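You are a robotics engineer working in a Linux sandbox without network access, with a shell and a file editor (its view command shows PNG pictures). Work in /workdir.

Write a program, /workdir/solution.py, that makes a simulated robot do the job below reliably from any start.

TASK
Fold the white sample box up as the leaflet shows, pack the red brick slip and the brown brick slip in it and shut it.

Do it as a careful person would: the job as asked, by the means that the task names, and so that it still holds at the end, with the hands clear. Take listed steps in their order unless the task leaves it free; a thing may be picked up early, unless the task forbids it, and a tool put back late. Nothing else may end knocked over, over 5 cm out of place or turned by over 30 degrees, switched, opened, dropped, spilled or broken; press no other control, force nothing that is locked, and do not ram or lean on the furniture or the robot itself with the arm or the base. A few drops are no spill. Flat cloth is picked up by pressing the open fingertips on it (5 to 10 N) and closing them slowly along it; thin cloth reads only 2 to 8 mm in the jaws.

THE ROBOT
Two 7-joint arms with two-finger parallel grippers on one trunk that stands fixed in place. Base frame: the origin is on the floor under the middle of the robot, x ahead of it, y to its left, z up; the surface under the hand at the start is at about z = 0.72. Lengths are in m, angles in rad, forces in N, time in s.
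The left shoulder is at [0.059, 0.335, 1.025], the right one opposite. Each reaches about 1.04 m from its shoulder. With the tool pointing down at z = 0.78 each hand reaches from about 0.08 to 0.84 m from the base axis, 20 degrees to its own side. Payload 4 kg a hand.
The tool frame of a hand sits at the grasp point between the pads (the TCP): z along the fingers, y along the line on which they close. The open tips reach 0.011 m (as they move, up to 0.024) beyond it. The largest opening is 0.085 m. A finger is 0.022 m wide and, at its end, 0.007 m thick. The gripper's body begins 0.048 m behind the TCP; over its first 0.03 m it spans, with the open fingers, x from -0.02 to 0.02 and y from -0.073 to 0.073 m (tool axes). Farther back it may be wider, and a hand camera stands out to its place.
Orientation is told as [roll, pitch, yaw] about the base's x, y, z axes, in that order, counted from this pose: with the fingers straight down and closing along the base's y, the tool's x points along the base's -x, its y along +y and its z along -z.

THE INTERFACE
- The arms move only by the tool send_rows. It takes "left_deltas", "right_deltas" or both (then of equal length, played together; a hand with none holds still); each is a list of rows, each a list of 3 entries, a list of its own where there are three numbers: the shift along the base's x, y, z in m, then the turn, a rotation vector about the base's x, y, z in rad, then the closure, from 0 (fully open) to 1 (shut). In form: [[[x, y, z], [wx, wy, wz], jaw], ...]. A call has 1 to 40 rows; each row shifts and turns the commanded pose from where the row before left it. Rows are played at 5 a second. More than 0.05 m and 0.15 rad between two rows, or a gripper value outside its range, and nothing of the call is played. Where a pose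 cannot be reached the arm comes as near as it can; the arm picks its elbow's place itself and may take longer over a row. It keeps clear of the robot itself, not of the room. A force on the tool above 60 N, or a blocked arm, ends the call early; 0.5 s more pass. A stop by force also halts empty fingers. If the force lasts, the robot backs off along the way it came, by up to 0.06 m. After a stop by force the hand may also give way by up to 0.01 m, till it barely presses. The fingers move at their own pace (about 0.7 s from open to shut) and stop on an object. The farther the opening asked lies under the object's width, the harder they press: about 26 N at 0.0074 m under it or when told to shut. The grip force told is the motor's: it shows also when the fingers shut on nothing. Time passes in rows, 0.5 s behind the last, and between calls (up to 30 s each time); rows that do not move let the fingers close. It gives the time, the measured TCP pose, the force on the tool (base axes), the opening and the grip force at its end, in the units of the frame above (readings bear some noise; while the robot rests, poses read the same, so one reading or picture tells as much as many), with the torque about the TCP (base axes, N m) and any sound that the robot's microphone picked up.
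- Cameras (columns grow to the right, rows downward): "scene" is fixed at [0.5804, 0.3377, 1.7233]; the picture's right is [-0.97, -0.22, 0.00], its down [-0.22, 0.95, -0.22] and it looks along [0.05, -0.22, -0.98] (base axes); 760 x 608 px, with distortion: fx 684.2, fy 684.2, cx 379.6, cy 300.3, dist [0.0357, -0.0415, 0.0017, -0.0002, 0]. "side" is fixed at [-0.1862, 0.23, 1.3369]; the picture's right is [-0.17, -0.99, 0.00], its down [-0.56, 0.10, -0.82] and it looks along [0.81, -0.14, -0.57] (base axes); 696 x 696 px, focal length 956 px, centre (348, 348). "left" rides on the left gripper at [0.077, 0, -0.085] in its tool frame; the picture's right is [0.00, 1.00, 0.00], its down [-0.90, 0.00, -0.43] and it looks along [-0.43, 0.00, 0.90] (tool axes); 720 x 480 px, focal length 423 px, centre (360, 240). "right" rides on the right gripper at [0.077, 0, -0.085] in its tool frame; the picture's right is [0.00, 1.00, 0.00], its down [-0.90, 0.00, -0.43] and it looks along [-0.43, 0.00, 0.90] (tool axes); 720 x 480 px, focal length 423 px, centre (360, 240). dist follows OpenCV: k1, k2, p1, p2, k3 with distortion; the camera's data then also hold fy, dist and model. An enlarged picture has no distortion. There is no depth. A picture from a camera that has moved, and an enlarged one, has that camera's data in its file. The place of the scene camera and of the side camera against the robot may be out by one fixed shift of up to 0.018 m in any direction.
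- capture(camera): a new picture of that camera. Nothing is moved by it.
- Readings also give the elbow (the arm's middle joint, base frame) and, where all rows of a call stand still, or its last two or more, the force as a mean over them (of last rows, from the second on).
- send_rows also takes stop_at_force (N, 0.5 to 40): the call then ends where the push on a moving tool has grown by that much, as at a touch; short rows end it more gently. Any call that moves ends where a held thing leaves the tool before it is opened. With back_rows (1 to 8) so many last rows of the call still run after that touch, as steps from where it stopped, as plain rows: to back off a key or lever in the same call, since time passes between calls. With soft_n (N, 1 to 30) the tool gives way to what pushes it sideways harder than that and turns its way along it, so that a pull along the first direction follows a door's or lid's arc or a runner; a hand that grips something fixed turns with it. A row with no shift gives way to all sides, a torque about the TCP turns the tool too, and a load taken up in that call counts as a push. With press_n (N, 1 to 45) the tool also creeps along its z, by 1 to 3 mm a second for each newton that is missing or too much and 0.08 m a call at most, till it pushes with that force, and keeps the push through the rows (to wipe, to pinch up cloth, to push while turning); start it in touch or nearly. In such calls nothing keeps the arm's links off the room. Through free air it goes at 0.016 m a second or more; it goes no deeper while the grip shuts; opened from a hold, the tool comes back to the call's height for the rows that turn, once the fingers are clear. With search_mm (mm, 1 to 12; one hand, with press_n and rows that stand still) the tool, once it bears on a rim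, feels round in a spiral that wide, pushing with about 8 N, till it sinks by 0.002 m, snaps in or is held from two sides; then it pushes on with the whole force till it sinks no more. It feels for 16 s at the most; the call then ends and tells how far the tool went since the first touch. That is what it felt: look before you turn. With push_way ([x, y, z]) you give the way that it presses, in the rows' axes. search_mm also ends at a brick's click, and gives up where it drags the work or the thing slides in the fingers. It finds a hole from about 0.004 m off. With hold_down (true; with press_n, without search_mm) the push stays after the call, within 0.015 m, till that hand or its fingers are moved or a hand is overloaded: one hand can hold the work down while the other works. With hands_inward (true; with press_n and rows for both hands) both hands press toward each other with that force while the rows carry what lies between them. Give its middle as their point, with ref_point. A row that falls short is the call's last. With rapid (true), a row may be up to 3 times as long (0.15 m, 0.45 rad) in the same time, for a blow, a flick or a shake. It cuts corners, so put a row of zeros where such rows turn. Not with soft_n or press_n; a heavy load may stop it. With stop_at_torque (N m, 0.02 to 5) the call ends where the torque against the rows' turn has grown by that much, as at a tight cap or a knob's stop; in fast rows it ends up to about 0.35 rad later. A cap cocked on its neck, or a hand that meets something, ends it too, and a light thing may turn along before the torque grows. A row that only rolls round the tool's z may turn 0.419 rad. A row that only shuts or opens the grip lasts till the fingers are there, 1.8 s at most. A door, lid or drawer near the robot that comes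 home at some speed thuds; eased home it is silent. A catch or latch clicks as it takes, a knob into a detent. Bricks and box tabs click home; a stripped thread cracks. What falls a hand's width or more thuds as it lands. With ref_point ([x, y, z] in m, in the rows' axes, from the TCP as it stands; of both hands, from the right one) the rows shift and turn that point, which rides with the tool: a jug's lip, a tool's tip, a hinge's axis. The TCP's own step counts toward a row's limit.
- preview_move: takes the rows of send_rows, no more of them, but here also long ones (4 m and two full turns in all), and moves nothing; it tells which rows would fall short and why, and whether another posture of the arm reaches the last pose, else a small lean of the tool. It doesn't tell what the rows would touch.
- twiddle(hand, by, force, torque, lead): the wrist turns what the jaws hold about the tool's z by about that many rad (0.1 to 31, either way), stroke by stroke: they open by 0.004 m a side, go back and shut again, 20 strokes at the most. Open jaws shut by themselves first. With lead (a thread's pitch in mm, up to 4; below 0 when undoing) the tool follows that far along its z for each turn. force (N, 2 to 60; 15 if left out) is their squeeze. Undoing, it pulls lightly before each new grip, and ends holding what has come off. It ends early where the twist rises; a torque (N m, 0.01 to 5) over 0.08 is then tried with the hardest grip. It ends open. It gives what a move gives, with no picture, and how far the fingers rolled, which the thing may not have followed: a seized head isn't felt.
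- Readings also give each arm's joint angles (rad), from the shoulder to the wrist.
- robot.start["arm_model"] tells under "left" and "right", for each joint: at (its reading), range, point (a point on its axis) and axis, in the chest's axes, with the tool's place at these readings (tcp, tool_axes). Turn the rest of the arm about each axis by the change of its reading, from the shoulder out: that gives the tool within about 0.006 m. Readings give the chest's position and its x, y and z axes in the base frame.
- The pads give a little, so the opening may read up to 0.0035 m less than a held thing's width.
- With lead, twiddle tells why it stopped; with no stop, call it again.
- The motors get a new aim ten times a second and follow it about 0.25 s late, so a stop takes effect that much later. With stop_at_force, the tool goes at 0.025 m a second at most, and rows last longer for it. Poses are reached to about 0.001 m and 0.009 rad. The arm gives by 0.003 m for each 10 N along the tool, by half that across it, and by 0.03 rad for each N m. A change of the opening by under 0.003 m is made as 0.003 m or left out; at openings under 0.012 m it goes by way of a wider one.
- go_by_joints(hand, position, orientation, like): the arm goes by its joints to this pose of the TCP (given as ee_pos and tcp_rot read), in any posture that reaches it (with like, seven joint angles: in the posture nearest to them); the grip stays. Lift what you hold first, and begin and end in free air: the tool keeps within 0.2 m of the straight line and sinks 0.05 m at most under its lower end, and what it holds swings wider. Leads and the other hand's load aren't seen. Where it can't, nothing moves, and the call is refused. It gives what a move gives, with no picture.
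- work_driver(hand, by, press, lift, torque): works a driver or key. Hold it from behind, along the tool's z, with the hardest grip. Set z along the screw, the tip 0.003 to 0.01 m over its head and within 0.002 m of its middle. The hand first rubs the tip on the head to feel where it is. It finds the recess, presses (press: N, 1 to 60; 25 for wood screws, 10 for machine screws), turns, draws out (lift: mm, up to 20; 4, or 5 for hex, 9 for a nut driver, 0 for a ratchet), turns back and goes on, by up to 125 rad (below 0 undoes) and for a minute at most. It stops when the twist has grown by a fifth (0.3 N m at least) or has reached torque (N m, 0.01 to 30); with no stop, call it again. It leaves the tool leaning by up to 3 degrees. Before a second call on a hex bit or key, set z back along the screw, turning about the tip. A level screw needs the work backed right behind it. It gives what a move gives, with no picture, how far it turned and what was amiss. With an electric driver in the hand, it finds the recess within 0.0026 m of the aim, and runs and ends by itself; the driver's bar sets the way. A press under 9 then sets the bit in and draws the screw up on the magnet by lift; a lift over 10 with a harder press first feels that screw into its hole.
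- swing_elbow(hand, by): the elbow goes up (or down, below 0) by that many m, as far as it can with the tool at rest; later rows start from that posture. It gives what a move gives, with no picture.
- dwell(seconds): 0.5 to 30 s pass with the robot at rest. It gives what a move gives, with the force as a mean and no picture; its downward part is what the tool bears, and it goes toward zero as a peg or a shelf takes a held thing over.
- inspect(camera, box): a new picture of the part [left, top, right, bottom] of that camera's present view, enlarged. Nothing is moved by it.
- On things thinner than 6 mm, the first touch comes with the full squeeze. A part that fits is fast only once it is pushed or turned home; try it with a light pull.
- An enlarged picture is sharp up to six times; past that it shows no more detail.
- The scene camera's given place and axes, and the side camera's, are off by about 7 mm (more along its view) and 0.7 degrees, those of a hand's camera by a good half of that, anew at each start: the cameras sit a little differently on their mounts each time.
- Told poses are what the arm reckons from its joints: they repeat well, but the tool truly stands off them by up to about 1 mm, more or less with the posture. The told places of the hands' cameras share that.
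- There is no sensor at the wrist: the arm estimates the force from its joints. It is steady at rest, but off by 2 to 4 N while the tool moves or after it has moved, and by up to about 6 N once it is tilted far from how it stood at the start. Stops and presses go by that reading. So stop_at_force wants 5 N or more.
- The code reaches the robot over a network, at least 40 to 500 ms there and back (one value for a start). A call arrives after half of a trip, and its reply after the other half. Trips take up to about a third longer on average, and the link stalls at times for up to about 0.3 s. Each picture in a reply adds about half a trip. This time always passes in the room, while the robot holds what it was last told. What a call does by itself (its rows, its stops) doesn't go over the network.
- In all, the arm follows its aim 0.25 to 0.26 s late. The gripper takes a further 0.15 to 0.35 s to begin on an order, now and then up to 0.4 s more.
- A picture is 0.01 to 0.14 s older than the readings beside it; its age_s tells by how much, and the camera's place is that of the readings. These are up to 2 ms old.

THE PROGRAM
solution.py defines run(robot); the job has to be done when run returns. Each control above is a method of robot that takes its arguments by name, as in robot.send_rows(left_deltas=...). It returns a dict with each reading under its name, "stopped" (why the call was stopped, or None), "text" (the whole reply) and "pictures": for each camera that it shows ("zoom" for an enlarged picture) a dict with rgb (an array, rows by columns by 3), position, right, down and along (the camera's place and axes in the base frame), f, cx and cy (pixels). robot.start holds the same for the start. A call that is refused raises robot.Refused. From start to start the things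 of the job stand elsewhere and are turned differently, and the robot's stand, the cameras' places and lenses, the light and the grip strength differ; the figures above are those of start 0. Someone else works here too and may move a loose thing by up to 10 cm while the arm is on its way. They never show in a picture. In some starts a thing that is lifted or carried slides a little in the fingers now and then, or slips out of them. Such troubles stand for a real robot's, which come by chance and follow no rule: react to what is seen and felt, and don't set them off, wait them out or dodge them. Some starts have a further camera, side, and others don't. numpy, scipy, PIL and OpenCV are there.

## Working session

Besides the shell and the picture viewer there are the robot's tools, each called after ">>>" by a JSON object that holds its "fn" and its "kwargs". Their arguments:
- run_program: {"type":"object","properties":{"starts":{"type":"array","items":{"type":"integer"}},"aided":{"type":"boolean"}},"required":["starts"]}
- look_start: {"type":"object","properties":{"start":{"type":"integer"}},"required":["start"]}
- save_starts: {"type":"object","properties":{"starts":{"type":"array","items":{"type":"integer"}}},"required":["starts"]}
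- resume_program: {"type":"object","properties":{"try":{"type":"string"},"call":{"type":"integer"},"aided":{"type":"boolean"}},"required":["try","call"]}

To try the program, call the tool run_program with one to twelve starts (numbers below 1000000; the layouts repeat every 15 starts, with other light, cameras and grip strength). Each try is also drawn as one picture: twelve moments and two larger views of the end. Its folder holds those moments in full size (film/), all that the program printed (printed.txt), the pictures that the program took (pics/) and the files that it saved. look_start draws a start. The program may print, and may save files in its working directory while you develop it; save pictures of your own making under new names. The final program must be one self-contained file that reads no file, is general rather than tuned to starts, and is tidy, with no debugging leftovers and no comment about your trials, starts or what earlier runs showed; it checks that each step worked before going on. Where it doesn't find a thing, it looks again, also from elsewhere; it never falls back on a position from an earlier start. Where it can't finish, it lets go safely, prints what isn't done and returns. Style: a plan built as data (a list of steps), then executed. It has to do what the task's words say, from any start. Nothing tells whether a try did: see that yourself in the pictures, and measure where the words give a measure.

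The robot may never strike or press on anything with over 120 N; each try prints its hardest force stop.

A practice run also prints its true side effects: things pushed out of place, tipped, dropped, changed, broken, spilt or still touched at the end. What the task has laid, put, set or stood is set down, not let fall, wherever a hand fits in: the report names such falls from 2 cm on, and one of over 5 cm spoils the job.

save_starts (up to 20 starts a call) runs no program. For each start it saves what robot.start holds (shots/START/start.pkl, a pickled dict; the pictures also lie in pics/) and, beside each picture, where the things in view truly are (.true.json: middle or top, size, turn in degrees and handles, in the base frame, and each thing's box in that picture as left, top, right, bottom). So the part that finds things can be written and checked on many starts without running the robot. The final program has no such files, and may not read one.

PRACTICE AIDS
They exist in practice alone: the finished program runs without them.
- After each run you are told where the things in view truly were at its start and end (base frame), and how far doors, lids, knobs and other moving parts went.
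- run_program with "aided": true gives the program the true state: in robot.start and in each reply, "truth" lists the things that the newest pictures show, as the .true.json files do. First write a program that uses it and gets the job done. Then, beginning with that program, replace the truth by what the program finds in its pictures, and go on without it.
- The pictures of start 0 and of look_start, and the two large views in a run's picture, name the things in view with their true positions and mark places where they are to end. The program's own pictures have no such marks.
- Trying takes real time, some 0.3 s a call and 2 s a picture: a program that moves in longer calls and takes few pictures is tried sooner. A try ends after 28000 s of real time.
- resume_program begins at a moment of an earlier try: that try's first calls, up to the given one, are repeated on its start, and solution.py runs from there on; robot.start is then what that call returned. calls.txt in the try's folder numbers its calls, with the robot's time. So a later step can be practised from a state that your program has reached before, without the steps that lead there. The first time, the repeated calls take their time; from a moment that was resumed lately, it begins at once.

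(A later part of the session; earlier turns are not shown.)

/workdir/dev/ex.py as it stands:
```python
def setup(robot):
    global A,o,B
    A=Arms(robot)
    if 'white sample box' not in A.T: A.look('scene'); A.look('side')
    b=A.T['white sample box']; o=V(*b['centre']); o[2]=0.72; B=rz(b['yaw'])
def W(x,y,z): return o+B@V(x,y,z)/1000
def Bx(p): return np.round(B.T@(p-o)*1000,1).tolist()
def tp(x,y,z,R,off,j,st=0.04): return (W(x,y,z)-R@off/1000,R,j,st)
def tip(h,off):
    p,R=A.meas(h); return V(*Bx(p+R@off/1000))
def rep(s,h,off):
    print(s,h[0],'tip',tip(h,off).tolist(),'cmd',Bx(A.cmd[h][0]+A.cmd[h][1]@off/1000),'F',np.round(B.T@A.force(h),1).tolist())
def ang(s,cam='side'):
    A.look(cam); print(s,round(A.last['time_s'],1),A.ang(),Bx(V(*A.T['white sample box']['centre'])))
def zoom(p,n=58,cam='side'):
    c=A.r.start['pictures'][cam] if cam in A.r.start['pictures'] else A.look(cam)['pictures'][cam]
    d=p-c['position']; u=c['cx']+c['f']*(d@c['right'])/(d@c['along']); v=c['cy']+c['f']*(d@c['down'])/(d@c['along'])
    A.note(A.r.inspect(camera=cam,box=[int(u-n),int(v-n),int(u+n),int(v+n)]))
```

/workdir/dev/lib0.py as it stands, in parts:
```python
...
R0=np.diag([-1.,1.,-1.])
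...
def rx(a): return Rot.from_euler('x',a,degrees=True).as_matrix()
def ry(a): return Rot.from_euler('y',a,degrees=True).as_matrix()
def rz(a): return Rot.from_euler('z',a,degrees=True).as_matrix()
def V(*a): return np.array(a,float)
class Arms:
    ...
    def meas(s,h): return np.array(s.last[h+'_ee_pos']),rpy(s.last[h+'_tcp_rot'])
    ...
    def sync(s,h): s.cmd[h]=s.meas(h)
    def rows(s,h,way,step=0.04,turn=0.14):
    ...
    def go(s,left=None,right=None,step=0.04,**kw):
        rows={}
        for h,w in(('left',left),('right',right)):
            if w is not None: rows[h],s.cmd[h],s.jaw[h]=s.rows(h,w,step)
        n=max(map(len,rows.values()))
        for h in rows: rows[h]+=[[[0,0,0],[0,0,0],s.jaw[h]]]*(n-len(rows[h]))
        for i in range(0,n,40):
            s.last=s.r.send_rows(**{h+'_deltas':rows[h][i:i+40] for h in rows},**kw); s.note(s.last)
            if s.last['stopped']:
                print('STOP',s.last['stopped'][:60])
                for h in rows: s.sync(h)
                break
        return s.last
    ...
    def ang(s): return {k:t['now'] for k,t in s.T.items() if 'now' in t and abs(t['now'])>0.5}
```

>>> {"fn": "run_program", "kwargs": {"starts": [0], "aided": true}}

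```text
start 0: the program ran to its end; ended at 32 s after 26 calls; force stops 0; side effects: samples is still touched; picture: runs/008_start0/film.png
truly, at the start (base frame, m): white sample box middle [0.588, 0.101, 0.721], turned -33.0 degrees; red brick slip middle [0.321, 0.01, 0.73], turned -124.0 degrees; white sample box inside top [0.589, 0.103, 0.723], turned -33.0 degrees; brown brick slip middle [0.49, -0.16, 0.73], turned 125.0 degrees; white sample box inner wall middle [0.512, -0.016, 0.721], turned to 0.0 degrees (shut 90.0, open 0.0); white sample box wall top middle [0.525, 0.003, 0.721], turned to 0.0 degrees (shut 90.0, open 0.0); white sample box right front ear middle [0.621, -0.033, 0.721], turned to 0.0 degrees (shut 90.0, open 0.0); white sample box front wall middle [0.537, 0.022, 0.721], turned to -0.0 degrees (shut 90.0, open 0.0); white sample box left front ear middle [0.452, 0.076, 0.721], turned to 0.0 degrees (shut 90.0, open 0.0); white sample box right side middle [0.673, 0.046, 0.721], turned to 0.0 degrees (shut 90.0, open 0.0); white sample box left back ear middle [0.554, 0.234, 0.721], turned to 0.0 degrees (shut 90.0, open 0.0); white sample box left side middle [0.503, 0.156, 0.721], turned to 0.0 degrees (shut 90.0, open 0.0); white sample box left lid wing middle [0.612, 0.306, 0.721], turned to 0.0 degrees (shut 90.0, open 0.0); white sample box back wall middle [0.639, 0.18, 0.721], turned to -0.0 degrees (shut 90.0, open 0.0); leaflet middle [0.879, -0.05, 0.853], turned -144.0 degrees; white sample box lid middle [0.687, 0.254, 0.721], turned to 0.0 degrees (shut 90.0, open 0.0)
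truly, at the end (base frame, m): white sample box middle [0.591, 0.102, 0.721], turned -33.0 degrees; red brick slip middle [0.321, 0.01, 0.73], turned -124.0 degrees; white sample box inside top [0.592, 0.104, 0.723], turned -33.0 degrees; brown brick slip middle [0.49, -0.16, 0.73], turned 125.0 degrees; white sample box right side middle [0.676, 0.047, 0.721], turned to 0.1 degrees (shut 90.0, open 0.0); white sample box left side middle [0.506, 0.157, 0.721], turned to 0.0 degrees (shut 90.0, open 0.0); white sample box front wall middle [0.54, 0.024, 0.722], turned to 0.0 degrees (shut 90.0, open 0.0); white sample box right front ear middle [0.624, -0.032, 0.722], turned to 0.0 degrees (shut 90.0, open 0.0); white sample box wall top middle [0.527, 0.004, 0.722], turned to -0.0 degrees (shut 90.0, open 0.0); white sample box left front ear middle [0.454, 0.078, 0.722], turned to -0.0 degrees (shut 90.0, open 0.0); white sample box back wall middle [0.642, 0.181, 0.721], turned to 0.1 degrees (shut 90.0, open 0.0); white sample box right back ear middle [0.726, 0.125, 0.721], turned to 0.1 degrees (shut 90.0, open 0.0); white sample box left back ear middle [0.557, 0.235, 0.721], turned to 0.0 degrees (shut 90.0, open 0.0); white sample box inner wall middle [0.515, -0.014, 0.722], turned to -0.0 degrees (shut 90.0, open 0.0); white sample box lid middle [0.69, 0.255, 0.722], turned to -0.0 degrees (shut 90.0, open 0.0); white sample box left lid wing middle [0.615, 0.307, 0.722], turned to -0.0 degrees (shut 90.0, open 0.0)
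truly, parts that move: white sample box inner wall turns from 90 (shut) to 0 (open) degrees: 0 at the start, 0 to 0 on the way, -0 at the end; white sample box wall top turns from 90 (shut) to 0 (open) degrees: 0 at the start, 0 to 0 on the way, -0 at the end; white sample box right front ear turns from 90 (shut) to 0 (open) degrees: 0 at the start, 0 to 0 on the way, 0 at the end; white sample box front wall turns from 90 (shut) to 0 (open) degrees: -0 at the start, -0 to -0 on the way, 0 at the end; white sample box left front ear turns from 90 (shut) to 0 (open) degrees: 0 at the start, 0 to 0 on the way, -0 at the end; white sample box right side turns from 90 (shut) to 0 (open) degrees: 0 at the start, 0 to 0.1 on the way, 0.1 at the end; white sample box left back ear turns from 90 (shut) to 0 (open) degrees: 0 at the start, 0 to 0 on the way, 0 at the end; white sample box left side turns from 90 (shut) to 0 (open) degrees: 0 at the start, 0 to 6 on the way, 0 at the end
hold r tip [50.7, -0.3, 8.2] cmd [50.0, -0.0, 10.0] F [-1.4, -5.9, 19.9]
8.7 chest axes: [[1.0, 0.0, 0.0005], [0.0, 1.0, 0.0001], [-0.0005, -0.0001, 1.0]]
STOP stopped in row 13 (left hand): the force on the tool changed
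table l tip [-130.7, 0.2, 0.4] cmd [-130.7, 0.2, 0.4] F [-1.5, -0.7, -0.4]
hold r tip [50.7, -0.1, 8.2] cmd [50.0, -0.0, 10.0] F [-1.4, -5.9, 19.9]
in l tip [-120.9, 0.3, 0.2] cmd [-121.0, 0.0, 0.6] F [-2.3, 0.9, 0.9]
hold r tip [50.8, 0.0, 8.2] cmd [50.0, -0.0, 10.0] F [-1.3, -5.7, 19.7]
in l tip [-120.1, 0.3, 0.3] cmd [-120.0, 0.0, 0.6] F [-3.2, 0.8, 1.1]
hold r tip [50.9, 0.1, 8.2] cmd [50.0, -0.0, 10.0] F [-1.3, -5.5, 19.6]
in l tip [-119.1, 0.0, 0.3] cmd [-119.0, 0.0, 0.6] F [-2.9, 0.1, 1.2]
hold r tip [50.8, 0.2, 8.2] cmd [50.0, -0.0, 10.0] F [-1.2, -5.4, 19.6]
in l tip [-119.0, 0.2, 0.3] cmd [-118.0, 0.0, 0.6] F [-5.0, -0.2, 1.9]
hold r tip [50.9, 0.3, 8.2] cmd [50.0, -0.0, 10.0] F [-1.1, -5.1, 19.5]
in l tip [-118.8, 0.2, 0.3] cmd [-117.0, 0.0, 0.6] F [-5.7, 0.7, 0.8]
hold r tip [51.0, 0.7, 8.1] cmd [50.0, -0.0, 10.0] F [-1.0, -4.9, 19.4]
in l tip [-118.7, 0.3, 0.3] cmd [-116.0, -0.0, 0.6] F [-5.9, 0.5, 1.0]
hold r tip [51.1, 0.7, 8.1] cmd [50.0, -0.0, 10.0] F [-0.8, -4.8, 19.3]
in l tip [-118.2, 0.7, 0.2] cmd [-115.0, 0.0, 0.6] F [-7.0, 0.9, 1.6]
hold r tip [51.3, 1.0, 8.1] cmd [50.0, -0.0, 10.0] F [-0.5, -3.9, 18.8]
3 l tip [-118.1, 1.0, 0.8] cmd [-114.8, -0.0, 2.7] F [-6.4, 1.2, -1.3]
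{'left side': 0.7}
6 l tip [-117.4, 1.4, 1.7] cmd [-114.5, 0.0, 4.7] F [-6.8, -0.0, -1.7]
{'left side': 2.7}
10 l tip [-117.2, 1.5, 4.3] cmd [-113.9, 0.0, 7.5] F [-7.5, 0.6, -2.1]
{'left side': 6.0}
20 l tip [-110.8, 0.1, 12.9] cmd [-111.6, 0.0, 14.1] F [-0.3, 0.5, -1.0]
{}
30 l tip [-107.5, 0.5, 19.9] cmd [-108.2, 0.0, 20.3] F [-0.6, 0.1, -0.3]
{}
45 l tip [-101.0, 0.9, 27.3] cmd [-101.2, -0.0, 28.0] F [-1.1, -0.2, -0.2]
{}
rel 32.3 {} [2.0, 2.5, 1.0]
hold r tip [52.4, 2.0, 8.3] cmd [50.0, -0.0, 10.0] F [0.5, -3.3, 19.8]
```

```bash
cd /workdir; cat dev/lib0.py dev/ex.py > solution.py; cat >> solution.py <<'E'
def run(robot):
    setup(robot)
    RL=B@ry(-4)@rz(90)@R0
    RR=B@rx(25)@rz(90)@R0
    oR=V(0,0,24); oL=V(0,42.5,11)
    A.go(left=[(V(0.47,0.27,1.0),rz(70)@R0,0),tp(-130,0,60,RL,oL,0)],right=[(V(0.5,-0.135,0.95),rz(30)@R0,1),tp(60,0,40,RR,oR,1)])
    A.go(right=[tp(60,0,9,RR,oR,1)],left=[tp(-130,0,8,RL,oL,0)])
    A.go(right=[tp(60,0,9,RR,oR,1)]*10,press_n=25,hold_down=True,push_way=[0,0,-1]); rep('hold','right',oR)
    A.go(left=[tp(-130,0,-5,RL,oL,0,0.001)],stop_at_force=6); rep('table','left',oL)
    z0=tip('left',oL)[2]
    A.go(left=[tp(-124,0,z0,RL,oL,0)])
    A.go(left=[tp(-112,0,z0,RL,oL,0,0.004)]); rep('in','left',oL); rep('hold','right',oR)
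    way=[]
    for t in (5,10,15,20,25,30,35,40):
        a=np.radians(t)
        way.append(tp(-112+39.5*(1-np.cos(a)),0,z0+39.5*np.sin(a)-(t/40)*4,RL,oL,0))
    A.go(left=way); rep(t,'left',oL); zoom(W(-121,0,10)); print(A.ang())
    for x in (-95,-88,-83,-78,-73,-68):
        A.go(left=[tp(x,0,24,RL,oL,0,0.005)]); rep(x,'left',oL); ang(x)
        A.go(left=[tp(-125,0,24,RL,oL,0,0.01)]); rep('rel','left',oL); ang('rel')
    zoom(W(-121,0,10),100)
    robot.dwell(seconds=20); ang('wait'); rep('hold','right',oR)
E
```

```text
(no output)
```

>>> {"fn": "run_program", "kwargs": {"starts": [0], "aided": true}}

```text
start 0: the program ran to its end; ended at 61 s after 35 calls; force stops 0; side effects: samples is still touched; picture: runs/009_start0/film.png
truly, at the start (base frame, m): white sample box middle [0.588, 0.101, 0.721], turned -33.0 degrees; red brick slip middle [0.321, 0.01, 0.73], turned -124.0 degrees; white sample box inside top [0.589, 0.103, 0.723], turned -33.0 degrees; brown brick slip middle [0.49, -0.16, 0.73], turned 125.0 degrees; white sample box inner wall middle [0.512, -0.016, 0.721], turned to 0.0 degrees (shut 90.0, open 0.0); white sample box wall top middle [0.525, 0.003, 0.721], turned to 0.0 degrees (shut 90.0, open 0.0); white sample box right front ear middle [0.621, -0.033, 0.721], turned to 0.0 degrees (shut 90.0, open 0.0); white sample box front wall middle [0.537, 0.022, 0.721], turned to -0.0 degrees (shut 90.0, open 0.0); white sample box left front ear middle [0.452, 0.076, 0.721], turned to 0.0 degrees (shut 90.0, open 0.0); white sample box right side middle [0.673, 0.046, 0.721], turned to 0.0 degrees (shut 90.0, open 0.0); white sample box left back ear middle [0.554, 0.234, 0.721], turned to 0.0 degrees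 (shut 90.0, open 0.0); white sample box left side middle [0.503, 0.156, 0.721], turned to 0.0 degrees (shut 90.0, open 0.0); white sample box left lid wing middle [0.612, 0.306, 0.721], turned to 0.0 degrees (shut 90.0, open 0.0); white sample box back wall middle [0.639, 0.18, 0.721], turned to -0.0 degrees (shut 90.0, open 0.0); leaflet middle [0.879, -0.05, 0.853], turned -144.0 degrees; white sample box lid middle [0.687, 0.254, 0.721], turned to 0.0 degrees (shut 90.0, open 0.0)
truly, at the end (base frame, m): white sample box middle [0.594, 0.103, 0.721], turned -32.0 degrees; red brick slip middle [0.321, 0.01, 0.73], turned -124.0 degrees; white sample box inside top [0.595, 0.104, 0.723], turned -32.0 degrees; brown brick slip middle [0.49, -0.16, 0.73], turned 125.0 degrees; white sample box left side middle [0.509, 0.157, 0.723], turned to 4.0 degrees (shut 90.0, open 0.0); white sample box right side middle [0.68, 0.048, 0.722], turned to 1.5 degrees (shut 90.0, open 0.0); white sample box left front ear middle [0.458, 0.077, 0.723], turned to -0.0 degrees (shut 90.0, open 0.0); white sample box right front ear middle [0.628, -0.032, 0.722], turned to 0.0 degrees (shut 90.0, open 0.0); white sample box left back ear middle [0.559, 0.235, 0.723], turned to 0.0 degrees (shut 90.0, open 0.0); white sample box front wall middle [0.544, 0.024, 0.722], turned to 0.1 degrees (shut 90.0, open 0.0); white sample box right back ear middle [0.729, 0.127, 0.722], turned to 0.1 degrees (shut 90.0, open 0.0); white sample box back wall middle [0.645, 0.182, 0.722], turned to 0.2 degrees (shut 90.0, open 0.0); white sample box wall top middle [0.532, 0.004, 0.722], turned to -0.0 degrees (shut 90.0, open 0.0); white sample box inner wall middle [0.52, -0.015, 0.722], turned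 to -0.0 degrees (shut 90.0, open 0.0); white sample box left lid wing middle [0.616, 0.308, 0.722], turned to -0.0 degrees (shut 90.0, open 0.0); white sample box right lid wing middle [0.771, 0.209, 0.722], turned to 0.0 degrees (shut 90.0, open 0.0)
truly, parts that move: white sample box inner wall turns from 90 (shut) to 0 (open) degrees: 0 at the start, 0 to 0 on the way, -0 at the end; white sample box wall top turns from 90 (shut) to 0 (open) degrees: 0 at the start, 0 to 0 on the way, -0 at the end; white sample box right front ear turns from 90 (shut) to 0 (open) degrees: 0 at the start, 0 to 0.1 on the way, 0 at the end; white sample box front wall turns from 90 (shut) to 0 (open) degrees: -0 at the start, -0 to 0.1 on the way, 0.1 at the end; white sample box left front ear turns from 90 (shut) to 0 (open) degrees: 0 at the start, 0 to 0 on the way, -0 at the end; white sample box right side turns from 90 (shut) to 0 (open) degrees: 0 at the start, 0 to 1.5 on the way, 1.5 at the end; white sample box left back ear turns from 90 (shut) to 0 (open) degrees: 0 at the start, 0 to 0.1 on the way, 0 at the end; white sample box left side turns from 90 (shut) to 0 (open) degrees: 0 at the start, 0 to 4 on the way, 4 at the end
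hold r tip [60.5, 2.1, 7.4] cmd [60.0, 0.0, 9.0] F [-1.9, -8.5, 25.2]
STOP stopped in row 13 (left hand): the force on the tool changed
table l tip [-129.9, 0.7, -0.2] cmd [-129.9, 0.7, -0.2] F [-1.5, 0.6, 0.1]
in l tip [-117.9, 1.0, -0.5] cmd [-112.0, 0.0, -0.2] F [-8.9, 1.8, 2.0]
hold r tip [61.5, 3.1, 7.4] cmd [60.0, 0.0, 9.0] F [-0.8, -6.8, 24.0]
40 l tip [-102.6, -0.3, 20.3] cmd [-102.8, 0.0, 21.2] F [-0.1, -0.2, 0.1]
{'right side': 1.5, 'left side': 3.9}
-95 l tip [-94.9, 0.2, 22.7] cmd [-95.0, -0.0, 24.0] F [-0.5, -0.2, -1.5]
-95 17.4 {'right side': 1.5, 'left side': 3.9} [4.5, 4.1, 1.0]
rel l tip [-124.8, 0.5, 22.4] cmd [-125.0, 0.0, 24.0] F [-0.7, -1.3, 0.1]
rel 18.6 {'right side': 1.5, 'left side': 3.9} [4.5, 4.1, 1.0]
-88 l tip [-88.0, 0.0, 22.4] cmd [-88.0, -0.0, 24.0] F [-1.4, -0.3, -0.4]
-88 20.9 {'right side': 1.5, 'left side': 4.0} [4.5, 4.1, 1.0]
rel l tip [-124.9, 0.2, 23.0] cmd [-125.0, 0.0, 24.0] F [-0.5, 0.0, 0.0]
rel 22.3 {'right side': 1.5, 'left side': 4.0} [4.5, 4.1, 1.0]
-83 l tip [-83.1, 0.2, 22.6] cmd [-83.0, -0.0, 24.0] F [-0.5, 0.8, -1.3]
-83 24.9 {'right side': 1.5, 'left side': 4.0} [4.5, 4.1, 1.0]
rel l tip [-124.6, 0.4, 23.0] cmd [-125.0, 0.0, 24.0] F [-1.0, -0.7, 0.5]
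rel 26.6 {'right side': 1.5, 'left side': 4.0} [4.5, 4.1, 1.0]
-78 l tip [-78.3, -0.5, 22.5] cmd [-78.0, -0.0, 24.0] F [-2.2, 0.2, 0.9]
-78 29.2 {'right side': 1.5, 'left side': 4.0} [4.5, 4.1, 1.0]
rel l tip [-125.0, -0.3, 22.8] cmd [-125.0, 0.0, 24.0] F [-0.2, 0.2, -0.4]
rel 30.9 {'right side': 1.5, 'left side': 4.0} [4.5, 4.1, 1.0]
-73 l tip [-72.7, 0.8, 22.4] cmd [-73.0, -0.0, 24.0] F [-2.3, 0.9, 1.6]
-73 33.8 {'right side': 1.5, 'left side': 4.0} [4.5, 4.1, 1.0]
rel l tip [-124.8, -0.2, 23.1] cmd [-125.0, 0.0, 24.0] F [-0.8, -0.5, 0.4]
rel 35.6 {'right side': 1.5, 'left side': 4.0} [4.5, 4.1, 1.0]
-68 l tip [-67.0, 0.5, 22.7] cmd [-68.0, 0.0, 24.0] F [-2.8, 2.3, 0.7]
-68 38.6 {'right side': 1.5, 'left side': 4.0} [4.5, 4.1, 1.0]
rel l tip [-124.9, 0.1, 22.8] cmd [-125.0, 0.0, 24.0] F [-0.4, 1.0, -0.7]
rel 40.5 {'right side': 1.5, 'left side': 4.0} [4.5, 4.1, 1.0]
wait 40.5 {'right side': 1.5, 'left side': 4.0} [3.9, 4.9, 1.0]
hold r tip [64.6, 5.2, 7.3] cmd [60.0, 0.0, 9.0] F [3.1, -3.8, 24.1]
```

```bash
cd /workdir; cat dev/lib0.py dev/ex.py > solution.py; cat >> solution.py <<'E'
def run(robot):
    setup(robot)
    RL=B@ry(-6)@rz(90)@R0
    RR=B@rx(20)@ry(12)@rz(90)@R0
    oR=V(0,0,24); oL=V(0,42.5,11)
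    A.go(left=[(V(0.47,0.27,1.0),rz(70)@R0,0),tp(-130,0,60,RL,oL,0)],right=[(V(0.5,-0.135,0.95),rz(30)@R0,1),tp(105,0,40,RR,oR,1)])
    A.go(right=[tp(105,0,9,RR,oR,1)],left=[tp(-130,0,8,RL,oL,0)])
    A.go(right=[tp(105,0,9,RR,oR,1)]*10,press_n=20,hold_down=True,push_way=[0,0,-1]); rep('hold','right',oR)
    A.go(left=[tp(-130,0,-5,RL,oL,0,0.001)],stop_at_force=6); rep('table','left',oL)
    z0=tip('left',oL)[2]+0.3
    A.go(left=[tp(-124,0,z0,RL,oL,0)])
    A.go(left=[tp(-114,0,z0,RL,oL,0,0.004)]); rep('in','left',oL); rep('hold','right',oR)
    for T in (3,6,10,15,20):
        way=[]
        for t in np.arange(T-(3 if T<10 else 4 if T==10 else 5),T)+1:
            a=np.radians(t)
            way.append(tp(-114+202*(1-np.cos(a)),0,z0+202*np.sin(a),B@ry(t*0.3-6)@rz(90)@R0,oL,0))
        A.go(left=way); rep(t,'left',oL); ang(T)
    p=tip('left',oL)
    A.go(left=[tp(-135,0,p[2],RL,oL,0,0.01)]); rep('rel','left',oL); ang('rel'); rep('hold','right',oR)
    robot.dwell(seconds=10); ang('wait')
E
```

```text
(no output)
```

>>> {"fn": "run_program", "kwargs": {"starts": [0], "aided": true}}

```text
start 0: the program ran to its end; ended at 34 s after 20 calls; force stops 0; side effects: none; picture: runs/010_start0/film.png
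truly, at the start (base frame, m): white sample box middle [0.588, 0.101, 0.721], turned -33.0 degrees; red brick slip middle [0.321, 0.01, 0.73], turned -124.0 degrees; white sample box inside top [0.589, 0.103, 0.723], turned -33.0 degrees; brown brick slip middle [0.49, -0.16, 0.73], turned 125.0 degrees; white sample box inner wall middle [0.512, -0.016, 0.721], turned to 0.0 degrees (shut 90.0, open 0.0); white sample box wall top middle [0.525, 0.003, 0.721], turned to 0.0 degrees (shut 90.0, open 0.0); white sample box right front ear middle [0.621, -0.033, 0.721], turned to 0.0 degrees (shut 90.0, open 0.0); white sample box front wall middle [0.537, 0.022, 0.721], turned to -0.0 degrees (shut 90.0, open 0.0); white sample box left front ear middle [0.452, 0.076, 0.721], turned to 0.0 degrees (shut 90.0, open 0.0); white sample box right side middle [0.673, 0.046, 0.721], turned to 0.0 degrees (shut 90.0, open 0.0); white sample box left back ear middle [0.554, 0.234, 0.721], turned to 0.0 degrees (shut 90.0, open 0.0); white sample box left side middle [0.503, 0.156, 0.721], turned to 0.0 degrees (shut 90.0, open 0.0); white sample box left lid wing middle [0.612, 0.306, 0.721], turned to 0.0 degrees (shut 90.0, open 0.0); white sample box back wall middle [0.639, 0.18, 0.721], turned to -0.0 degrees (shut 90.0, open 0.0); leaflet middle [0.879, -0.05, 0.853], turned -144.0 degrees; white sample box lid middle [0.687, 0.254, 0.721], turned to 0.0 degrees (shut 90.0, open 0.0)
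truly, at the end (base frame, m): white sample box middle [0.588, 0.101, 0.721], turned -33.0 degrees; red brick slip middle [0.321, 0.01, 0.73], turned -124.0 degrees; white sample box inside top [0.589, 0.103, 0.723], turned -33.0 degrees; brown brick slip middle [0.49, -0.16, 0.73], turned 125.0 degrees; white sample box right front ear middle [0.621, -0.033, 0.721], turned to 0.0 degrees (shut 90.0, open 0.0); white sample box right side middle [0.673, 0.046, 0.721], turned to 0.0 degrees (shut 90.0, open 0.0); white sample box front wall middle [0.537, 0.022, 0.721], turned to -0.0 degrees (shut 90.0, open 0.0); white sample box wall top middle [0.525, 0.003, 0.721], turned to 0.0 degrees (shut 90.0, open 0.0); white sample box inner wall middle [0.512, -0.016, 0.721], turned to 0.0 degrees (shut 90.0, open 0.0); white sample box right back ear middle [0.723, 0.124, 0.721], turned to 0.0 degrees (shut 90.0, open 0.0); white sample box back wall middle [0.639, 0.18, 0.721], turned to -0.0 degrees (shut 90.0, open 0.0); white sample box left front ear middle [0.452, 0.076, 0.721], turned to 0.0 degrees (shut 90.0, open 0.0); white sample box left side middle [0.503, 0.156, 0.721], turned to 0.0 degrees (shut 90.0, open 0.0); leaflet middle [0.879, -0.05, 0.853], turned -144.0 degrees; white sample box right lid wing middle [0.765, 0.206, 0.721], turned to 0.0 degrees (shut 90.0, open 0.0); white sample box left back ear middle [0.554, 0.234, 0.721], turned to 0.0 degrees (shut 90.0, open 0.0)
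truly, parts that move: white sample box inner wall turns from 90 (shut) to 0 (open) degrees: 0 at the start, 0 to 0 on the way, 0 at the end; white sample box wall top turns from 90 (shut) to 0 (open) degrees: 0 at the start, 0 to 0 on the way, 0 at the end; white sample box right front ear turns from 90 (shut) to 0 (open) degrees: 0 at the start, 0 to 0 on the way, 0 at the end; white sample box front wall turns from 90 (shut) to 0 (open) degrees: -0 at the start, -0 to -0 on the way, -0 at the end; white sample box left front ear turns from 90 (shut) to 0 (open) degrees: 0 at the start, 0 to 0 on the way, 0 at the end; white sample box right side turns from 90 (shut) to 0 (open) degrees: 0 at the start, 0 to 0 on the way, 0 at the end; white sample box left back ear turns from 90 (shut) to 0 (open) degrees: 0 at the start, 0 to 0 on the way, 0 at the end; white sample box left side turns from 90 (shut) to 0 (open) degrees: 0 at the start, 0 to 0 on the way, 0 at the end
hold r tip [97.8, -40.8, 14.8] cmd [105.0, -0.0, 9.0] F [1.5, 1.7, 0.6]
table l tip [-203.9, 49.1, 143.9] cmd [-130.0, -0.0, -5.0] F [-1.5, -0.8, 0.8]
in l tip [-186.9, 49.2, 292.8] cmd [-114.0, -0.0, 144.2] F [-1.0, -0.8, 0.0]
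hold r tip [98.0, -40.5, 15.9] cmd [105.0, -0.0, 9.0] F [1.8, 1.4, -0.2]
3 l tip [-187.3, 49.3, 303.3] cmd [-113.7, -0.0, 154.8] F [-0.9, 0.8, -2.2]
3 12.8 {} [0.0, 0.0, 1.0]
6 l tip [-186.3, 48.7, 313.7] cmd [-112.9, 0.0, 165.3] F [-1.2, -1.5, -1.4]
6 14.0 {} [0.0, 0.0, 1.0]
10 l tip [-184.1, 49.1, 328.0] cmd [-110.9, 0.0, 179.3] F [-0.9, 0.0, -0.8]
10 15.5 {} [0.0, 0.0, 1.0]
15 l tip [-180.5, 49.7, 345.2] cmd [-107.1, 0.0, 196.5] F [-0.5, 0.5, -1.5]
15 17.1 {} [0.0, 0.0, 1.0]
20 l tip [-174.8, 48.7, 362.0] cmd [-101.8, -0.0, 213.3] F [-0.9, -0.2, -1.0]
20 18.9 {} [0.0, 0.0, 1.0]
rel l tip [-208.6, 49.6, 511.8] cmd [-135.0, -0.0, 362.0] F [-1.2, -0.3, -0.8]
rel 22.8 {} [0.0, 0.0, 1.0]
hold r tip [98.2, -40.6, 15.8] cmd [105.0, -0.0, 9.0] F [1.7, 1.3, -0.6]
wait 22.8 {} [0.0, 0.0, 1.0]
```

```bash
cd /workdir; python3 - <<'E'
s=open('dev/lib0.py').read()
s=s.replace("""            if s.last['stopped']:
""","""            ex=[l for l in s.last['text'].split('\\n') if not l.startswith(('left_','right_','time_s','chest','stopped in','left joints','right joints'))]
            if ex: print('  TXT',ex)
            for h in rows:
                if 'press_n' in kw: s.sync(h)
                elif i+40>=n and not s.last['stopped'] and np.linalg.norm(s.meas(h)[0]-s.cmd[h][0])>0.012: print('SHORT',h,s.last[h+'_joint angles']); s.sync(h)
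            if s.last['stopped']:
""")
open('dev/lib0.py','w').write(s)
E
cat dev/lib0.py dev/ex.py > solution.py; cat >> solution.py <<'E'
def run(robot):
    setup(robot)
    RL=B@ry(-6)@rz(90)@R0
    RR=B@rx(20)@ry(12)@rz(90)@R0
    oR=V(0,0,24); oL=V(0,42.5,11)
    wl=[(V(0.47,0.27,1.0),rz(70)@R0,0),tp(-130,0,60,RL,oL,0)]; wr=[(V(0.5,-0.135,0.95),rz(30)@R0,1),tp(105,0,40,RR,oR,1)]
    r=robot.preview_move(left_deltas=A.rows('left',wl)[0]); print(r)
    r=robot.preview_move(right_deltas=A.rows('right',wr)[0]); print(r)
    A.go(left=wl,right=wr)
    print(A.last['text'])
    print({k:v for k,v in A.last.items() if k not in('text','truth')}.keys())
    for yaw in (60,120,180,240):
      for d in (200,150,120,100,80,60):
        pr=V(0.45,-d/2000,0.85); pl=V(0.45,d/2000,0.85)
        if yaw==60 and d==200:
            A.go(left=[(V(0.45,0.2,0.85),rz(180)@R0,1)],right=[(V(0.45,-0.2,0.85),rz(180)@R0,1)])
        if yaw!=180: continue
        a=A.rows('left',[(pl,rz(180)@R0,1)])[0]; b=A.rows('right',[(pr,rz(180)@R0,1)])[0]
        n=max(len(a),len(b)); a+=[[[0,0,0],[0,0,0],1]]*(n-len(a)); b+=[[[0,0,0],[0,0,0],1]]*(n-len(b))
        print(d,robot.preview_move(left_deltas=a,right_deltas=b)['text'])
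E
```

```text
(no output)
```

>>> {"fn": "run_program", "kwargs": {"starts": [0]}}

```text
start 0: the program crashed; ended at 0 s after 2 calls; force stops 0; side effects: none; picture: runs/011_start0/film.png
truly, at the start (base frame, m): white sample box middle [0.588, 0.101, 0.721], turned -33.0 degrees; red brick slip middle [0.321, 0.01, 0.73], turned -124.0 degrees; white sample box inside top [0.589, 0.103, 0.723], turned -33.0 degrees; brown brick slip middle [0.49, -0.16, 0.73], turned 125.0 degrees; white sample box inner wall middle [0.512, -0.016, 0.721], turned to 0.0 degrees (shut 90.0, open 0.0); white sample box wall top middle [0.525, 0.003, 0.721], turned to 0.0 degrees (shut 90.0, open 0.0); white sample box right front ear middle [0.621, -0.033, 0.721], turned to 0.0 degrees (shut 90.0, open 0.0); white sample box front wall middle [0.537, 0.022, 0.721], turned to -0.0 degrees (shut 90.0, open 0.0); white sample box left front ear middle [0.452, 0.076, 0.721], turned to 0.0 degrees (shut 90.0, open 0.0); white sample box right side middle [0.673, 0.046, 0.721], turned to 0.0 degrees (shut 90.0, open 0.0); white sample box left back ear middle [0.554, 0.234, 0.721], turned to 0.0 degrees (shut 90.0, open 0.0); white sample box left side middle [0.503, 0.156, 0.721], turned to 0.0 degrees (shut 90.0, open 0.0); white sample box left lid wing middle [0.612, 0.306, 0.721], turned to 0.0 degrees (shut 90.0, open 0.0); white sample box back wall middle [0.639, 0.18, 0.721], turned to -0.0 degrees (shut 90.0, open 0.0); leaflet middle [0.879, -0.05, 0.853], turned -144.0 degrees; white sample box lid middle [0.687, 0.254, 0.721], turned to 0.0 degrees (shut 90.0, open 0.0)
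truly, at the end (base frame, m): white sample box middle [0.588, 0.101, 0.721], turned -33.0 degrees; red brick slip middle [0.321, 0.01, 0.73], turned -124.0 degrees; white sample box inside top [0.589, 0.103, 0.723], turned -33.0 degrees; brown brick slip middle [0.49, -0.16, 0.73], turned 125.0 degrees; white sample box inner wall middle [0.512, -0.016, 0.721], turned to 0.0 degrees (shut 90.0, open 0.0); white sample box wall top middle [0.525, 0.003, 0.721], turned to 0.0 degrees (shut 90.0, open 0.0); white sample box right front ear middle [0.621, -0.033, 0.721], turned to 0.0 degrees (shut 90.0, open 0.0); white sample box front wall middle [0.537, 0.022, 0.721], turned to -0.0 degrees (shut 90.0, open 0.0); white sample box left front ear middle [0.452, 0.076, 0.721], turned to 0.0 degrees (shut 90.0, open 0.0); white sample box right side middle [0.673, 0.046, 0.721], turned to 0.0 degrees (shut 90.0, open 0.0); white sample box left back ear middle [0.554, 0.234, 0.721], turned to 0.0 degrees (shut 90.0, open 0.0); white sample box left side middle [0.503, 0.156, 0.721], turned to 0.0 degrees (shut 90.0, open 0.0); white sample box left lid wing middle [0.612, 0.306, 0.721], turned to 0.0 degrees (shut 90.0, open 0.0); white sample box back wall middle [0.639, 0.18, 0.721], turned to -0.0 degrees (shut 90.0, open 0.0); leaflet middle [0.879, -0.05, 0.853], turned -144.0 degrees; white sample box lid middle [0.687, 0.254, 0.721], turned to 0.0 degrees (shut 90.0, open 0.0)
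truly, parts that move: white sample box inner wall turns from 90 (shut) to 0 (open) degrees: 0 at the start, 0 to 0 on the way, 0 at the end; white sample box wall top turns from 90 (shut) to 0 (open) degrees: 0 at the start, 0 to 0 on the way, 0 at the end; white sample box right front ear turns from 90 (shut) to 0 (open) degrees: 0 at the start, 0 to 0 on the way, 0 at the end; white sample box front wall turns from 90 (shut) to 0 (open) degrees: -0 at the start, -0 to -0 on the way, -0 at the end; white sample box left front ear turns from 90 (shut) to 0 (open) degrees: 0 at the start, 0 to 0 on the way, 0 at the end; white sample box right side turns from 90 (shut) to 0 (open) degrees: 0 at the start, 0 to 0 on the way, 0 at the end; white sample box left back ear turns from 90 (shut) to 0 (open) degrees: 0 at the start, 0 to 0 on the way, 0 at the end; white sample box left side turns from 90 (shut) to 0 (open) degrees: 0 at the start, 0 to 0 on the way, 0 at the end
Traceback (most recent call last):
  File "solution.py", line 70, in run
    setup(robot)
    ~~~~~^^^^^^^
  File "solution.py", line 55, in setup
    b=A.T['white sample box']; o=V(*b['centre']); o[2]=0.72; B=rz(b['yaw'])
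      ~~~^^^^^^^^^^^^^^^^^^^^
KeyError: 'white sample box'
```

>>> {"fn": "run_program", "kwargs": {"starts": [0], "aided": true}}

```text
start 0: the program ran to its end; ended at 5 s after 10 calls; force stops 0; side effects: none; picture: runs/012_start0/film.png
truly, at the start (base frame, m): white sample box middle [0.588, 0.101, 0.721], turned -33.0 degrees; red brick slip middle [0.321, 0.01, 0.73], turned -124.0 degrees; white sample box inside top [0.589, 0.103, 0.723], turned -33.0 degrees; brown brick slip middle [0.49, -0.16, 0.73], turned 125.0 degrees; white sample box inner wall middle [0.512, -0.016, 0.721], turned to 0.0 degrees (shut 90.0, open 0.0); white sample box wall top middle [0.525, 0.003, 0.721], turned to 0.0 degrees (shut 90.0, open 0.0); white sample box right front ear middle [0.621, -0.033, 0.721], turned to 0.0 degrees (shut 90.0, open 0.0); white sample box front wall middle [0.537, 0.022, 0.721], turned to -0.0 degrees (shut 90.0, open 0.0); white sample box left front ear middle [0.452, 0.076, 0.721], turned to 0.0 degrees (shut 90.0, open 0.0); white sample box right side middle [0.673, 0.046, 0.721], turned to 0.0 degrees (shut 90.0, open 0.0); white sample box left back ear middle [0.554, 0.234, 0.721], turned to 0.0 degrees (shut 90.0, open 0.0); white sample box left side middle [0.503, 0.156, 0.721], turned to 0.0 degrees (shut 90.0, open 0.0); white sample box left lid wing middle [0.612, 0.306, 0.721], turned to 0.0 degrees (shut 90.0, open 0.0); white sample box back wall middle [0.639, 0.18, 0.721], turned to -0.0 degrees (shut 90.0, open 0.0); leaflet middle [0.879, -0.05, 0.853], turned -144.0 degrees; white sample box lid middle [0.687, 0.254, 0.721], turned to 0.0 degrees (shut 90.0, open 0.0)
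truly, at the end (base frame, m): white sample box middle [0.588, 0.101, 0.721], turned -33.0 degrees; red brick slip middle [0.321, 0.01, 0.73], turned -124.0 degrees; white sample box inside top [0.589, 0.103, 0.723], turned -33.0 degrees; brown brick slip middle [0.49, -0.16, 0.73], turned 125.0 degrees; white sample box right side middle [0.673, 0.046, 0.721], turned to 0.0 degrees (shut 90.0, open 0.0); white sample box right front ear middle [0.621, -0.033, 0.721], turned to 0.0 degrees (shut 90.0, open 0.0); white sample box front wall middle [0.537, 0.022, 0.721], turned to -0.0 degrees (shut 90.0, open 0.0); white sample box wall top middle [0.525, 0.003, 0.721], turned to 0.0 degrees (shut 90.0, open 0.0); white sample box inner wall middle [0.512, -0.016, 0.721], turned to 0.0 degrees (shut 90.0, open 0.0); white sample box right back ear middle [0.723, 0.124, 0.721], turned to 0.0 degrees (shut 90.0, open 0.0); white sample box back wall middle [0.639, 0.18, 0.721], turned to -0.0 degrees (shut 90.0, open 0.0); white sample box left side middle [0.503, 0.156, 0.721], turned to 0.0 degrees (shut 90.0, open 0.0); white sample box left front ear middle [0.452, 0.076, 0.721], turned to 0.0 degrees (shut 90.0, open 0.0); white sample box left back ear middle [0.554, 0.234, 0.721], turned to 0.0 degrees (shut 90.0, open 0.0); leaflet middle [0.879, -0.05, 0.853], turned -144.0 degrees; white sample box right lid wing middle [0.765, 0.206, 0.721], turned to 0.0 degrees (shut 90.0, open 0.0)
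truly, parts that move: white sample box inner wall turns from 90 (shut) to 0 (open) degrees: 0 at the start, 0 to 0 on the way, 0 at the end; white sample box wall top turns from 90 (shut) to 0 (open) degrees: 0 at the start, 0 to 0 on the way, 0 at the end; white sample box right front ear turns from 90 (shut) to 0 (open) degrees: 0 at the start, 0 to 0 on the way, 0 at the end; white sample box front wall turns from 90 (shut) to 0 (open) degrees: -0 at the start, -0 to -0 on the way, -0 at the end; white sample box left front ear turns from 90 (shut) to 0 (open) degrees: 0 at the start, 0 to 0 on the way, 0 at the end; white sample box right side turns from 90 (shut) to 0 (open) degrees: 0 at the start, 0 to 0 on the way, 0 at the end; white sample box left back ear turns from 90 (shut) to 0 (open) degrees: 0 at the start, 0 to 0 on the way, 0 at the end; white sample box left side turns from 90 (shut) to 0 (open) degrees: 0 at the start, 0 to 0 on the way, 0 at the end
ach, approached as far as the arm can: row 11 (row 11: joint 7 at its end (1 is at the shoulder); short by 0.011 m and 0.017 rad)
left joints allow a turn about the tool's z of: [2.443, -5.934]
right joints allow a turn about the tool's z of: [6.109, 0.0]
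chest position: [-0.0, -0.0, 1.0248]
chest axes: [[1.0, 0.0, 0.0], [0.0, 1.0, 0.0], [0.0, 0.0, 1.0]]
dict_keys(['stopped', 'time_s', 'left_ee_pos', 'left_tcp_rot', 'left_contact_force', 'left_ft_torque', 'left_width', 'left_grip_force', 'left_joint angles', 'left_elbow', 'right_ee_pos', 'right_tcp_rot', 'right_contact_force', 'right_ft_torque', 'right_width', 'right_grip_force', 'right_joint angles', 'right_elbow', 'right hand out of reach, approached as far as the arm can', "left joints allow a turn about the tool's z of", "right joints allow a turn about the tool's z of", 'chest position', 'chest axes', 'pictures'])
  TXT ['right hand out of reach, approached as far as the arm can: row 1 (row 1: joint 7 at its end (1 is at the shoulder); short by 0.018 m and 0.14 rad)']
SHORT left [0.019, 0.403, -0.274, 1.752, 0.124, 0.972, 1.515]
SHORT right [-0.024, 1.581, -1.831, 1.058, 1.553, 1.496, 3.06]
200 right hand would fall short: row 1, 2, 3, 4, 5, 6, 7, 8, 9, 10, 11, 12, 13, 14, 15, 16 (row 1: joint 7 at its end (1 is at the shoulder); short by 0.014 m and 0.14 rad; another posture of the arm reaches the last pose)
150 right hand would fall short: row 1, 2, 3, 4, 5, 6, 7, 8, 9, 10, 11, 12, 13, 14, 15, 16 (row 1: joint 7 at its end (1 is at the shoulder); short by 0.014 m and 0.14 rad; another posture of the arm reaches the last pose)
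120 right hand would fall short: row 1, 2, 3, 4, 5, 6, 7, 8, 9, 10, 11, 12, 13, 14, 15, 16 (row 1: joint 7 at its end (1 is at the shoulder); short by 0.013 m and 0.14 rad; another posture of the arm reaches the last pose)
100 right hand would fall short: row 1, 2, 3, 4, 5, 6, 7, 8, 9, 10, 11, 12, 13, 14, 15, 16 (row 1: joint 7 at its end (1 is at the shoulder); short by 0.013 m and 0.14 rad; another posture of the arm reaches the last pose)
80 right hand would fall short: row 1, 2, 3, 4, 5, 6, 7, 8, 9, 10, 11, 12, 13, 14, 15, 16 (row 1: joint 7 at its end (1 is at the shoulder); short by 0.013 m and 0.14 rad; another posture of the arm reaches the last pose)
60 right hand would fall short: row 1, 2, 3, 4, 5, 6, 7, 8, 9, 10, 11, 12, 13, 14, 15, 16 (row 1: joint 7 at its end (1 is at the shoulder); short by 0.013 m and 0.14 rad; another posture of the arm reaches the last pose)
```

```bash
cd /workdir; cat dev/lib0.py dev/ex.py > solution.py; cat >> solution.py <<'E'
def run(robot):
    setup(robot)
    RL=B@ry(-6)@rz(90)@R0
    RR=B@rx(20)@ry(12)@rz(-90)@R0
    oR=V(0,0,24); oL=V(0,42.5,11)
    A.go(left=[(V(0.47,0.27,1.0),rz(70)@R0,0),tp(-130,0,60,RL,oL,0)],right=[(V(0.5,-0.135,0.95),rz(-60)@R0,1),tp(105,0,40,RR,oR,1)])
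    A.go(right=[tp(105,0,9,RR,oR,1)],left=[tp(-130,0,8,RL,oL,0)])
    A.go(right=[tp(105,0,9,RR,oR,1)]*10,press_n=20,hold_down=True,push_way=[0,0,-1]); rep('hold','right',oR)
    A.go(left=[tp(-130,0,-5,RL,oL,0,0.001)],stop_at_force=6); rep('table','left',oL)
    z0=tip('left',oL)[2]+0.3
    A.go(left=[tp(-124,0,z0,RL,oL,0)])
    A.go(left=[tp(-114,0,z0,RL,oL,0,0.004)]); rep('in','left',oL); rep('hold','right',oR)
    for T in (3,6,10,15,20):
        way=[]
        for t in np.arange(T-(3 if T<10 else 4 if T==10 else 5),T)+1:
            a=np.radians(t)
            way.append(tp(-114+202*(1-np.cos(a)),0,z0+202*np.sin(a),B@ry(t*0.3-6)@rz(90)@R0,oL,0))
        A.go(left=way); rep(t,'left',oL); ang(T)
    p=tip('left',oL)
    A.go(left=[tp(-135,0,p[2],RL,oL,0,0.01)]); rep('rel','left',oL); ang('rel'); rep('hold','right',oR)
    robot.dwell(seconds=10); ang('wait')
E
```

```text
(no output)
```

>>> {"fn": "run_program", "kwargs": {"starts": [0], "aided": true}}

```text
start 0: the program ran to its end; ended at 33 s after 20 calls; force stops 0; side effects: samples right side is still touched; picture: runs/013_start0/film.png
truly, at the start (base frame, m): white sample box middle [0.588, 0.101, 0.721], turned -33.0 degrees; red brick slip middle [0.321, 0.01, 0.73], turned -124.0 degrees; white sample box inside top [0.589, 0.103, 0.723], turned -33.0 degrees; brown brick slip middle [0.49, -0.16, 0.73], turned 125.0 degrees; white sample box inner wall middle [0.512, -0.016, 0.721], turned to 0.0 degrees (shut 90.0, open 0.0); white sample box wall top middle [0.525, 0.003, 0.721], turned to 0.0 degrees (shut 90.0, open 0.0); white sample box right front ear middle [0.621, -0.033, 0.721], turned to 0.0 degrees (shut 90.0, open 0.0); white sample box front wall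 middle [0.537, 0.022, 0.721], turned to -0.0 degrees (shut 90.0, open 0.0); white sample box left front ear middle [0.452, 0.076, 0.721], turned to 0.0 degrees (shut 90.0, open 0.0); white sample box right side middle [0.673, 0.046, 0.721], turned to 0.0 degrees (shut 90.0, open 0.0); white sample box left back ear middle [0.554, 0.234, 0.721], turned to 0.0 degrees (shut 90.0, open 0.0); white sample box left side middle [0.503, 0.156, 0.721], turned to 0.0 degrees (shut 90.0, open 0.0); white sample box left lid wing middle [0.612, 0.306, 0.721], turned to 0.0 degrees (shut 90.0, open 0.0); white sample box back wall middle [0.639, 0.18, 0.721], turned to -0.0 degrees (shut 90.0, open 0.0); leaflet middle [0.879, -0.05, 0.853], turned -144.0 degrees; white sample box lid middle [0.687, 0.254, 0.721], turned to 0.0 degrees (shut 90.0, open 0.0)
truly, at the end (base frame, m): white sample box middle [0.591, 0.102, 0.722], turned -33.0 degrees; red brick slip middle [0.321, 0.01, 0.73], turned -124.0 degrees; white sample box inside top [0.592, 0.103, 0.723], turned -33.0 degrees; brown brick slip middle [0.49, -0.16, 0.73], turned 125.0 degrees; white sample box right side middle [0.676, 0.047, 0.721], turned to 0.1 degrees (shut 90.0, open 0.0); white sample box left side middle [0.506, 0.156, 0.722], turned to 0.9 degrees (shut 90.0, open 0.0); white sample box right front ear middle [0.625, -0.033, 0.722], turned to 0.3 degrees (shut 90.0, open 0.0); white sample box right back ear middle [0.726, 0.126, 0.722], turned to 0.2 degrees (shut 90.0, open 0.0); white sample box left front ear middle [0.455, 0.076, 0.722], turned to -0.0 degrees (shut 90.0, open 0.0); white sample box left back ear middle [0.556, 0.234, 0.722], turned to -0.0 degrees (shut 90.0, open 0.0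); white sample box front wall middle [0.541, 0.023, 0.722], turned to 0.5 degrees (shut 90.0, open 0.0); white sample box back wall middle [0.642, 0.181, 0.722], turned to 0.3 degrees (shut 90.0, open 0.0); white sample box wall top middle [0.528, 0.003, 0.722], turned to -0.0 degrees (shut 90.0, open 0.0); white sample box inner wall middle [0.516, -0.016, 0.722], turned to -0.0 degrees (shut 90.0, open 0.0); white sample box right lid wing middle [0.768, 0.208, 0.722], turned to 1.2 degrees (shut 90.0, open 0.0); white sample box left lid wing middle [0.613, 0.307, 0.722], turned to -0.0 degrees (shut 90.0, open 0.0)
truly, parts that move: white sample box inner wall turns from 90 (shut) to 0 (open) degrees: 0 at the start, 0 to 0 on the way, -0 at the end; white sample box wall top turns from 90 (shut) to 0 (open) degrees: 0 at the start, 0 to 0 on the way, -0 at the end; white sample box right front ear turns from 90 (shut) to 0 (open) degrees: 0 at the start, 0 to 0.3 on the way, 0.3 at the end; white sample box front wall turns from 90 (shut) to 0 (open) degrees: -0 at the start, -0 to 0.5 on the way, 0.5 at the end; white sample box left front ear turns from 90 (shut) to 0 (open) degrees: 0 at the start, 0 to 0 on the way, -0 at the end; white sample box right side turns from 90 (shut) to 0 (open) degrees: 0 at the start, -0.1 to 18.1 on the way, 0.1 at the end; white sample box left back ear turns from 90 (shut) to 0 (open) degrees: 0 at the start, 0 to 0 on the way, -0 at the end; white sample box left side turns from 90 (shut) to 0 (open) degrees: 0 at the start, 0 to 4 on the way, 0.9 at the end
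hold r tip [105.7, 1.2, 6.7] cmd [105.7, 1.2, 6.7] F [-1.3, -5.9, 20.0]
STOP stopped in row 13 (left hand): the force on the tool changed
table l tip [-130.7, -0.1, -0.2] cmd [-130.7, -0.1, -0.2] F [-1.0, 0.2, -0.6]
in l tip [-117.1, 0.7, -0.2] cmd [-114.0, -0.0, 0.1] F [-6.9, 0.7, 0.4]
hold r tip [107.0, 2.5, 6.9] cmd [105.7, 1.2, 6.7] F [0.9, -2.4, 19.1]
3 l tip [-116.8, 0.8, 8.8] cmd [-113.7, -0.0, 10.7] F [-6.1, -0.4, -1.1]
3 13.8 {'right side': 2.3, 'back wall': 0.8} [2.0, 2.5, 5.0]
6 l tip [-116.1, 0.5, 19.8] cmd [-112.9, 0.0, 21.2] F [-6.9, 0.1, -0.1]
6 15.0 {'right side': 5.3, 'left side': 1.2, 'back wall': 1.7} [2.5, 1.6, 9.0]
10 l tip [-114.0, 0.4, 33.1] cmd [-110.9, 0.0, 35.2] F [-6.1, 0.6, -1.0]
10 16.4 {'right side': 8.8, 'left side': 2.1, 'back wall': 2.5} [3.4, 2.2, 15.0]
15 l tip [-110.3, 0.4, 51.2] cmd [-107.1, 0.0, 52.4] F [-5.7, 0.2, -0.7]
15 18.1 {'right side': 13.5, 'left side': 3.2, 'back wall': 3.6, 'right lid wing': 0.8} [4.7, 1.9, 22.0]
20 l tip [-105.0, 0.2, 67.7] cmd [-101.8, -0.0, 69.2] F [-6.8, 0.7, 0.8]
20 19.7 {'right side': 18.1, 'left side': 4.0, 'back wall': 4.8, 'right lid wing': 1.2} [7.0, 2.1, 28.0]
rel l tip [-134.6, 0.9, 66.2] cmd [-135.0, -0.0, 67.7] F [-1.1, -1.2, -0.6]
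rel 21.9 {'left side': 0.9, 'right lid wing': 1.2} [2.0, 2.5, 2.0]
hold r tip [107.4, 2.7, 6.9] cmd [105.7, 1.2, 6.7] F [1.2, -2.3, 19.1]
wait 21.9 {'left side': 0.9, 'right lid wing': 1.2} [2.0, 2.5, 2.0]
```

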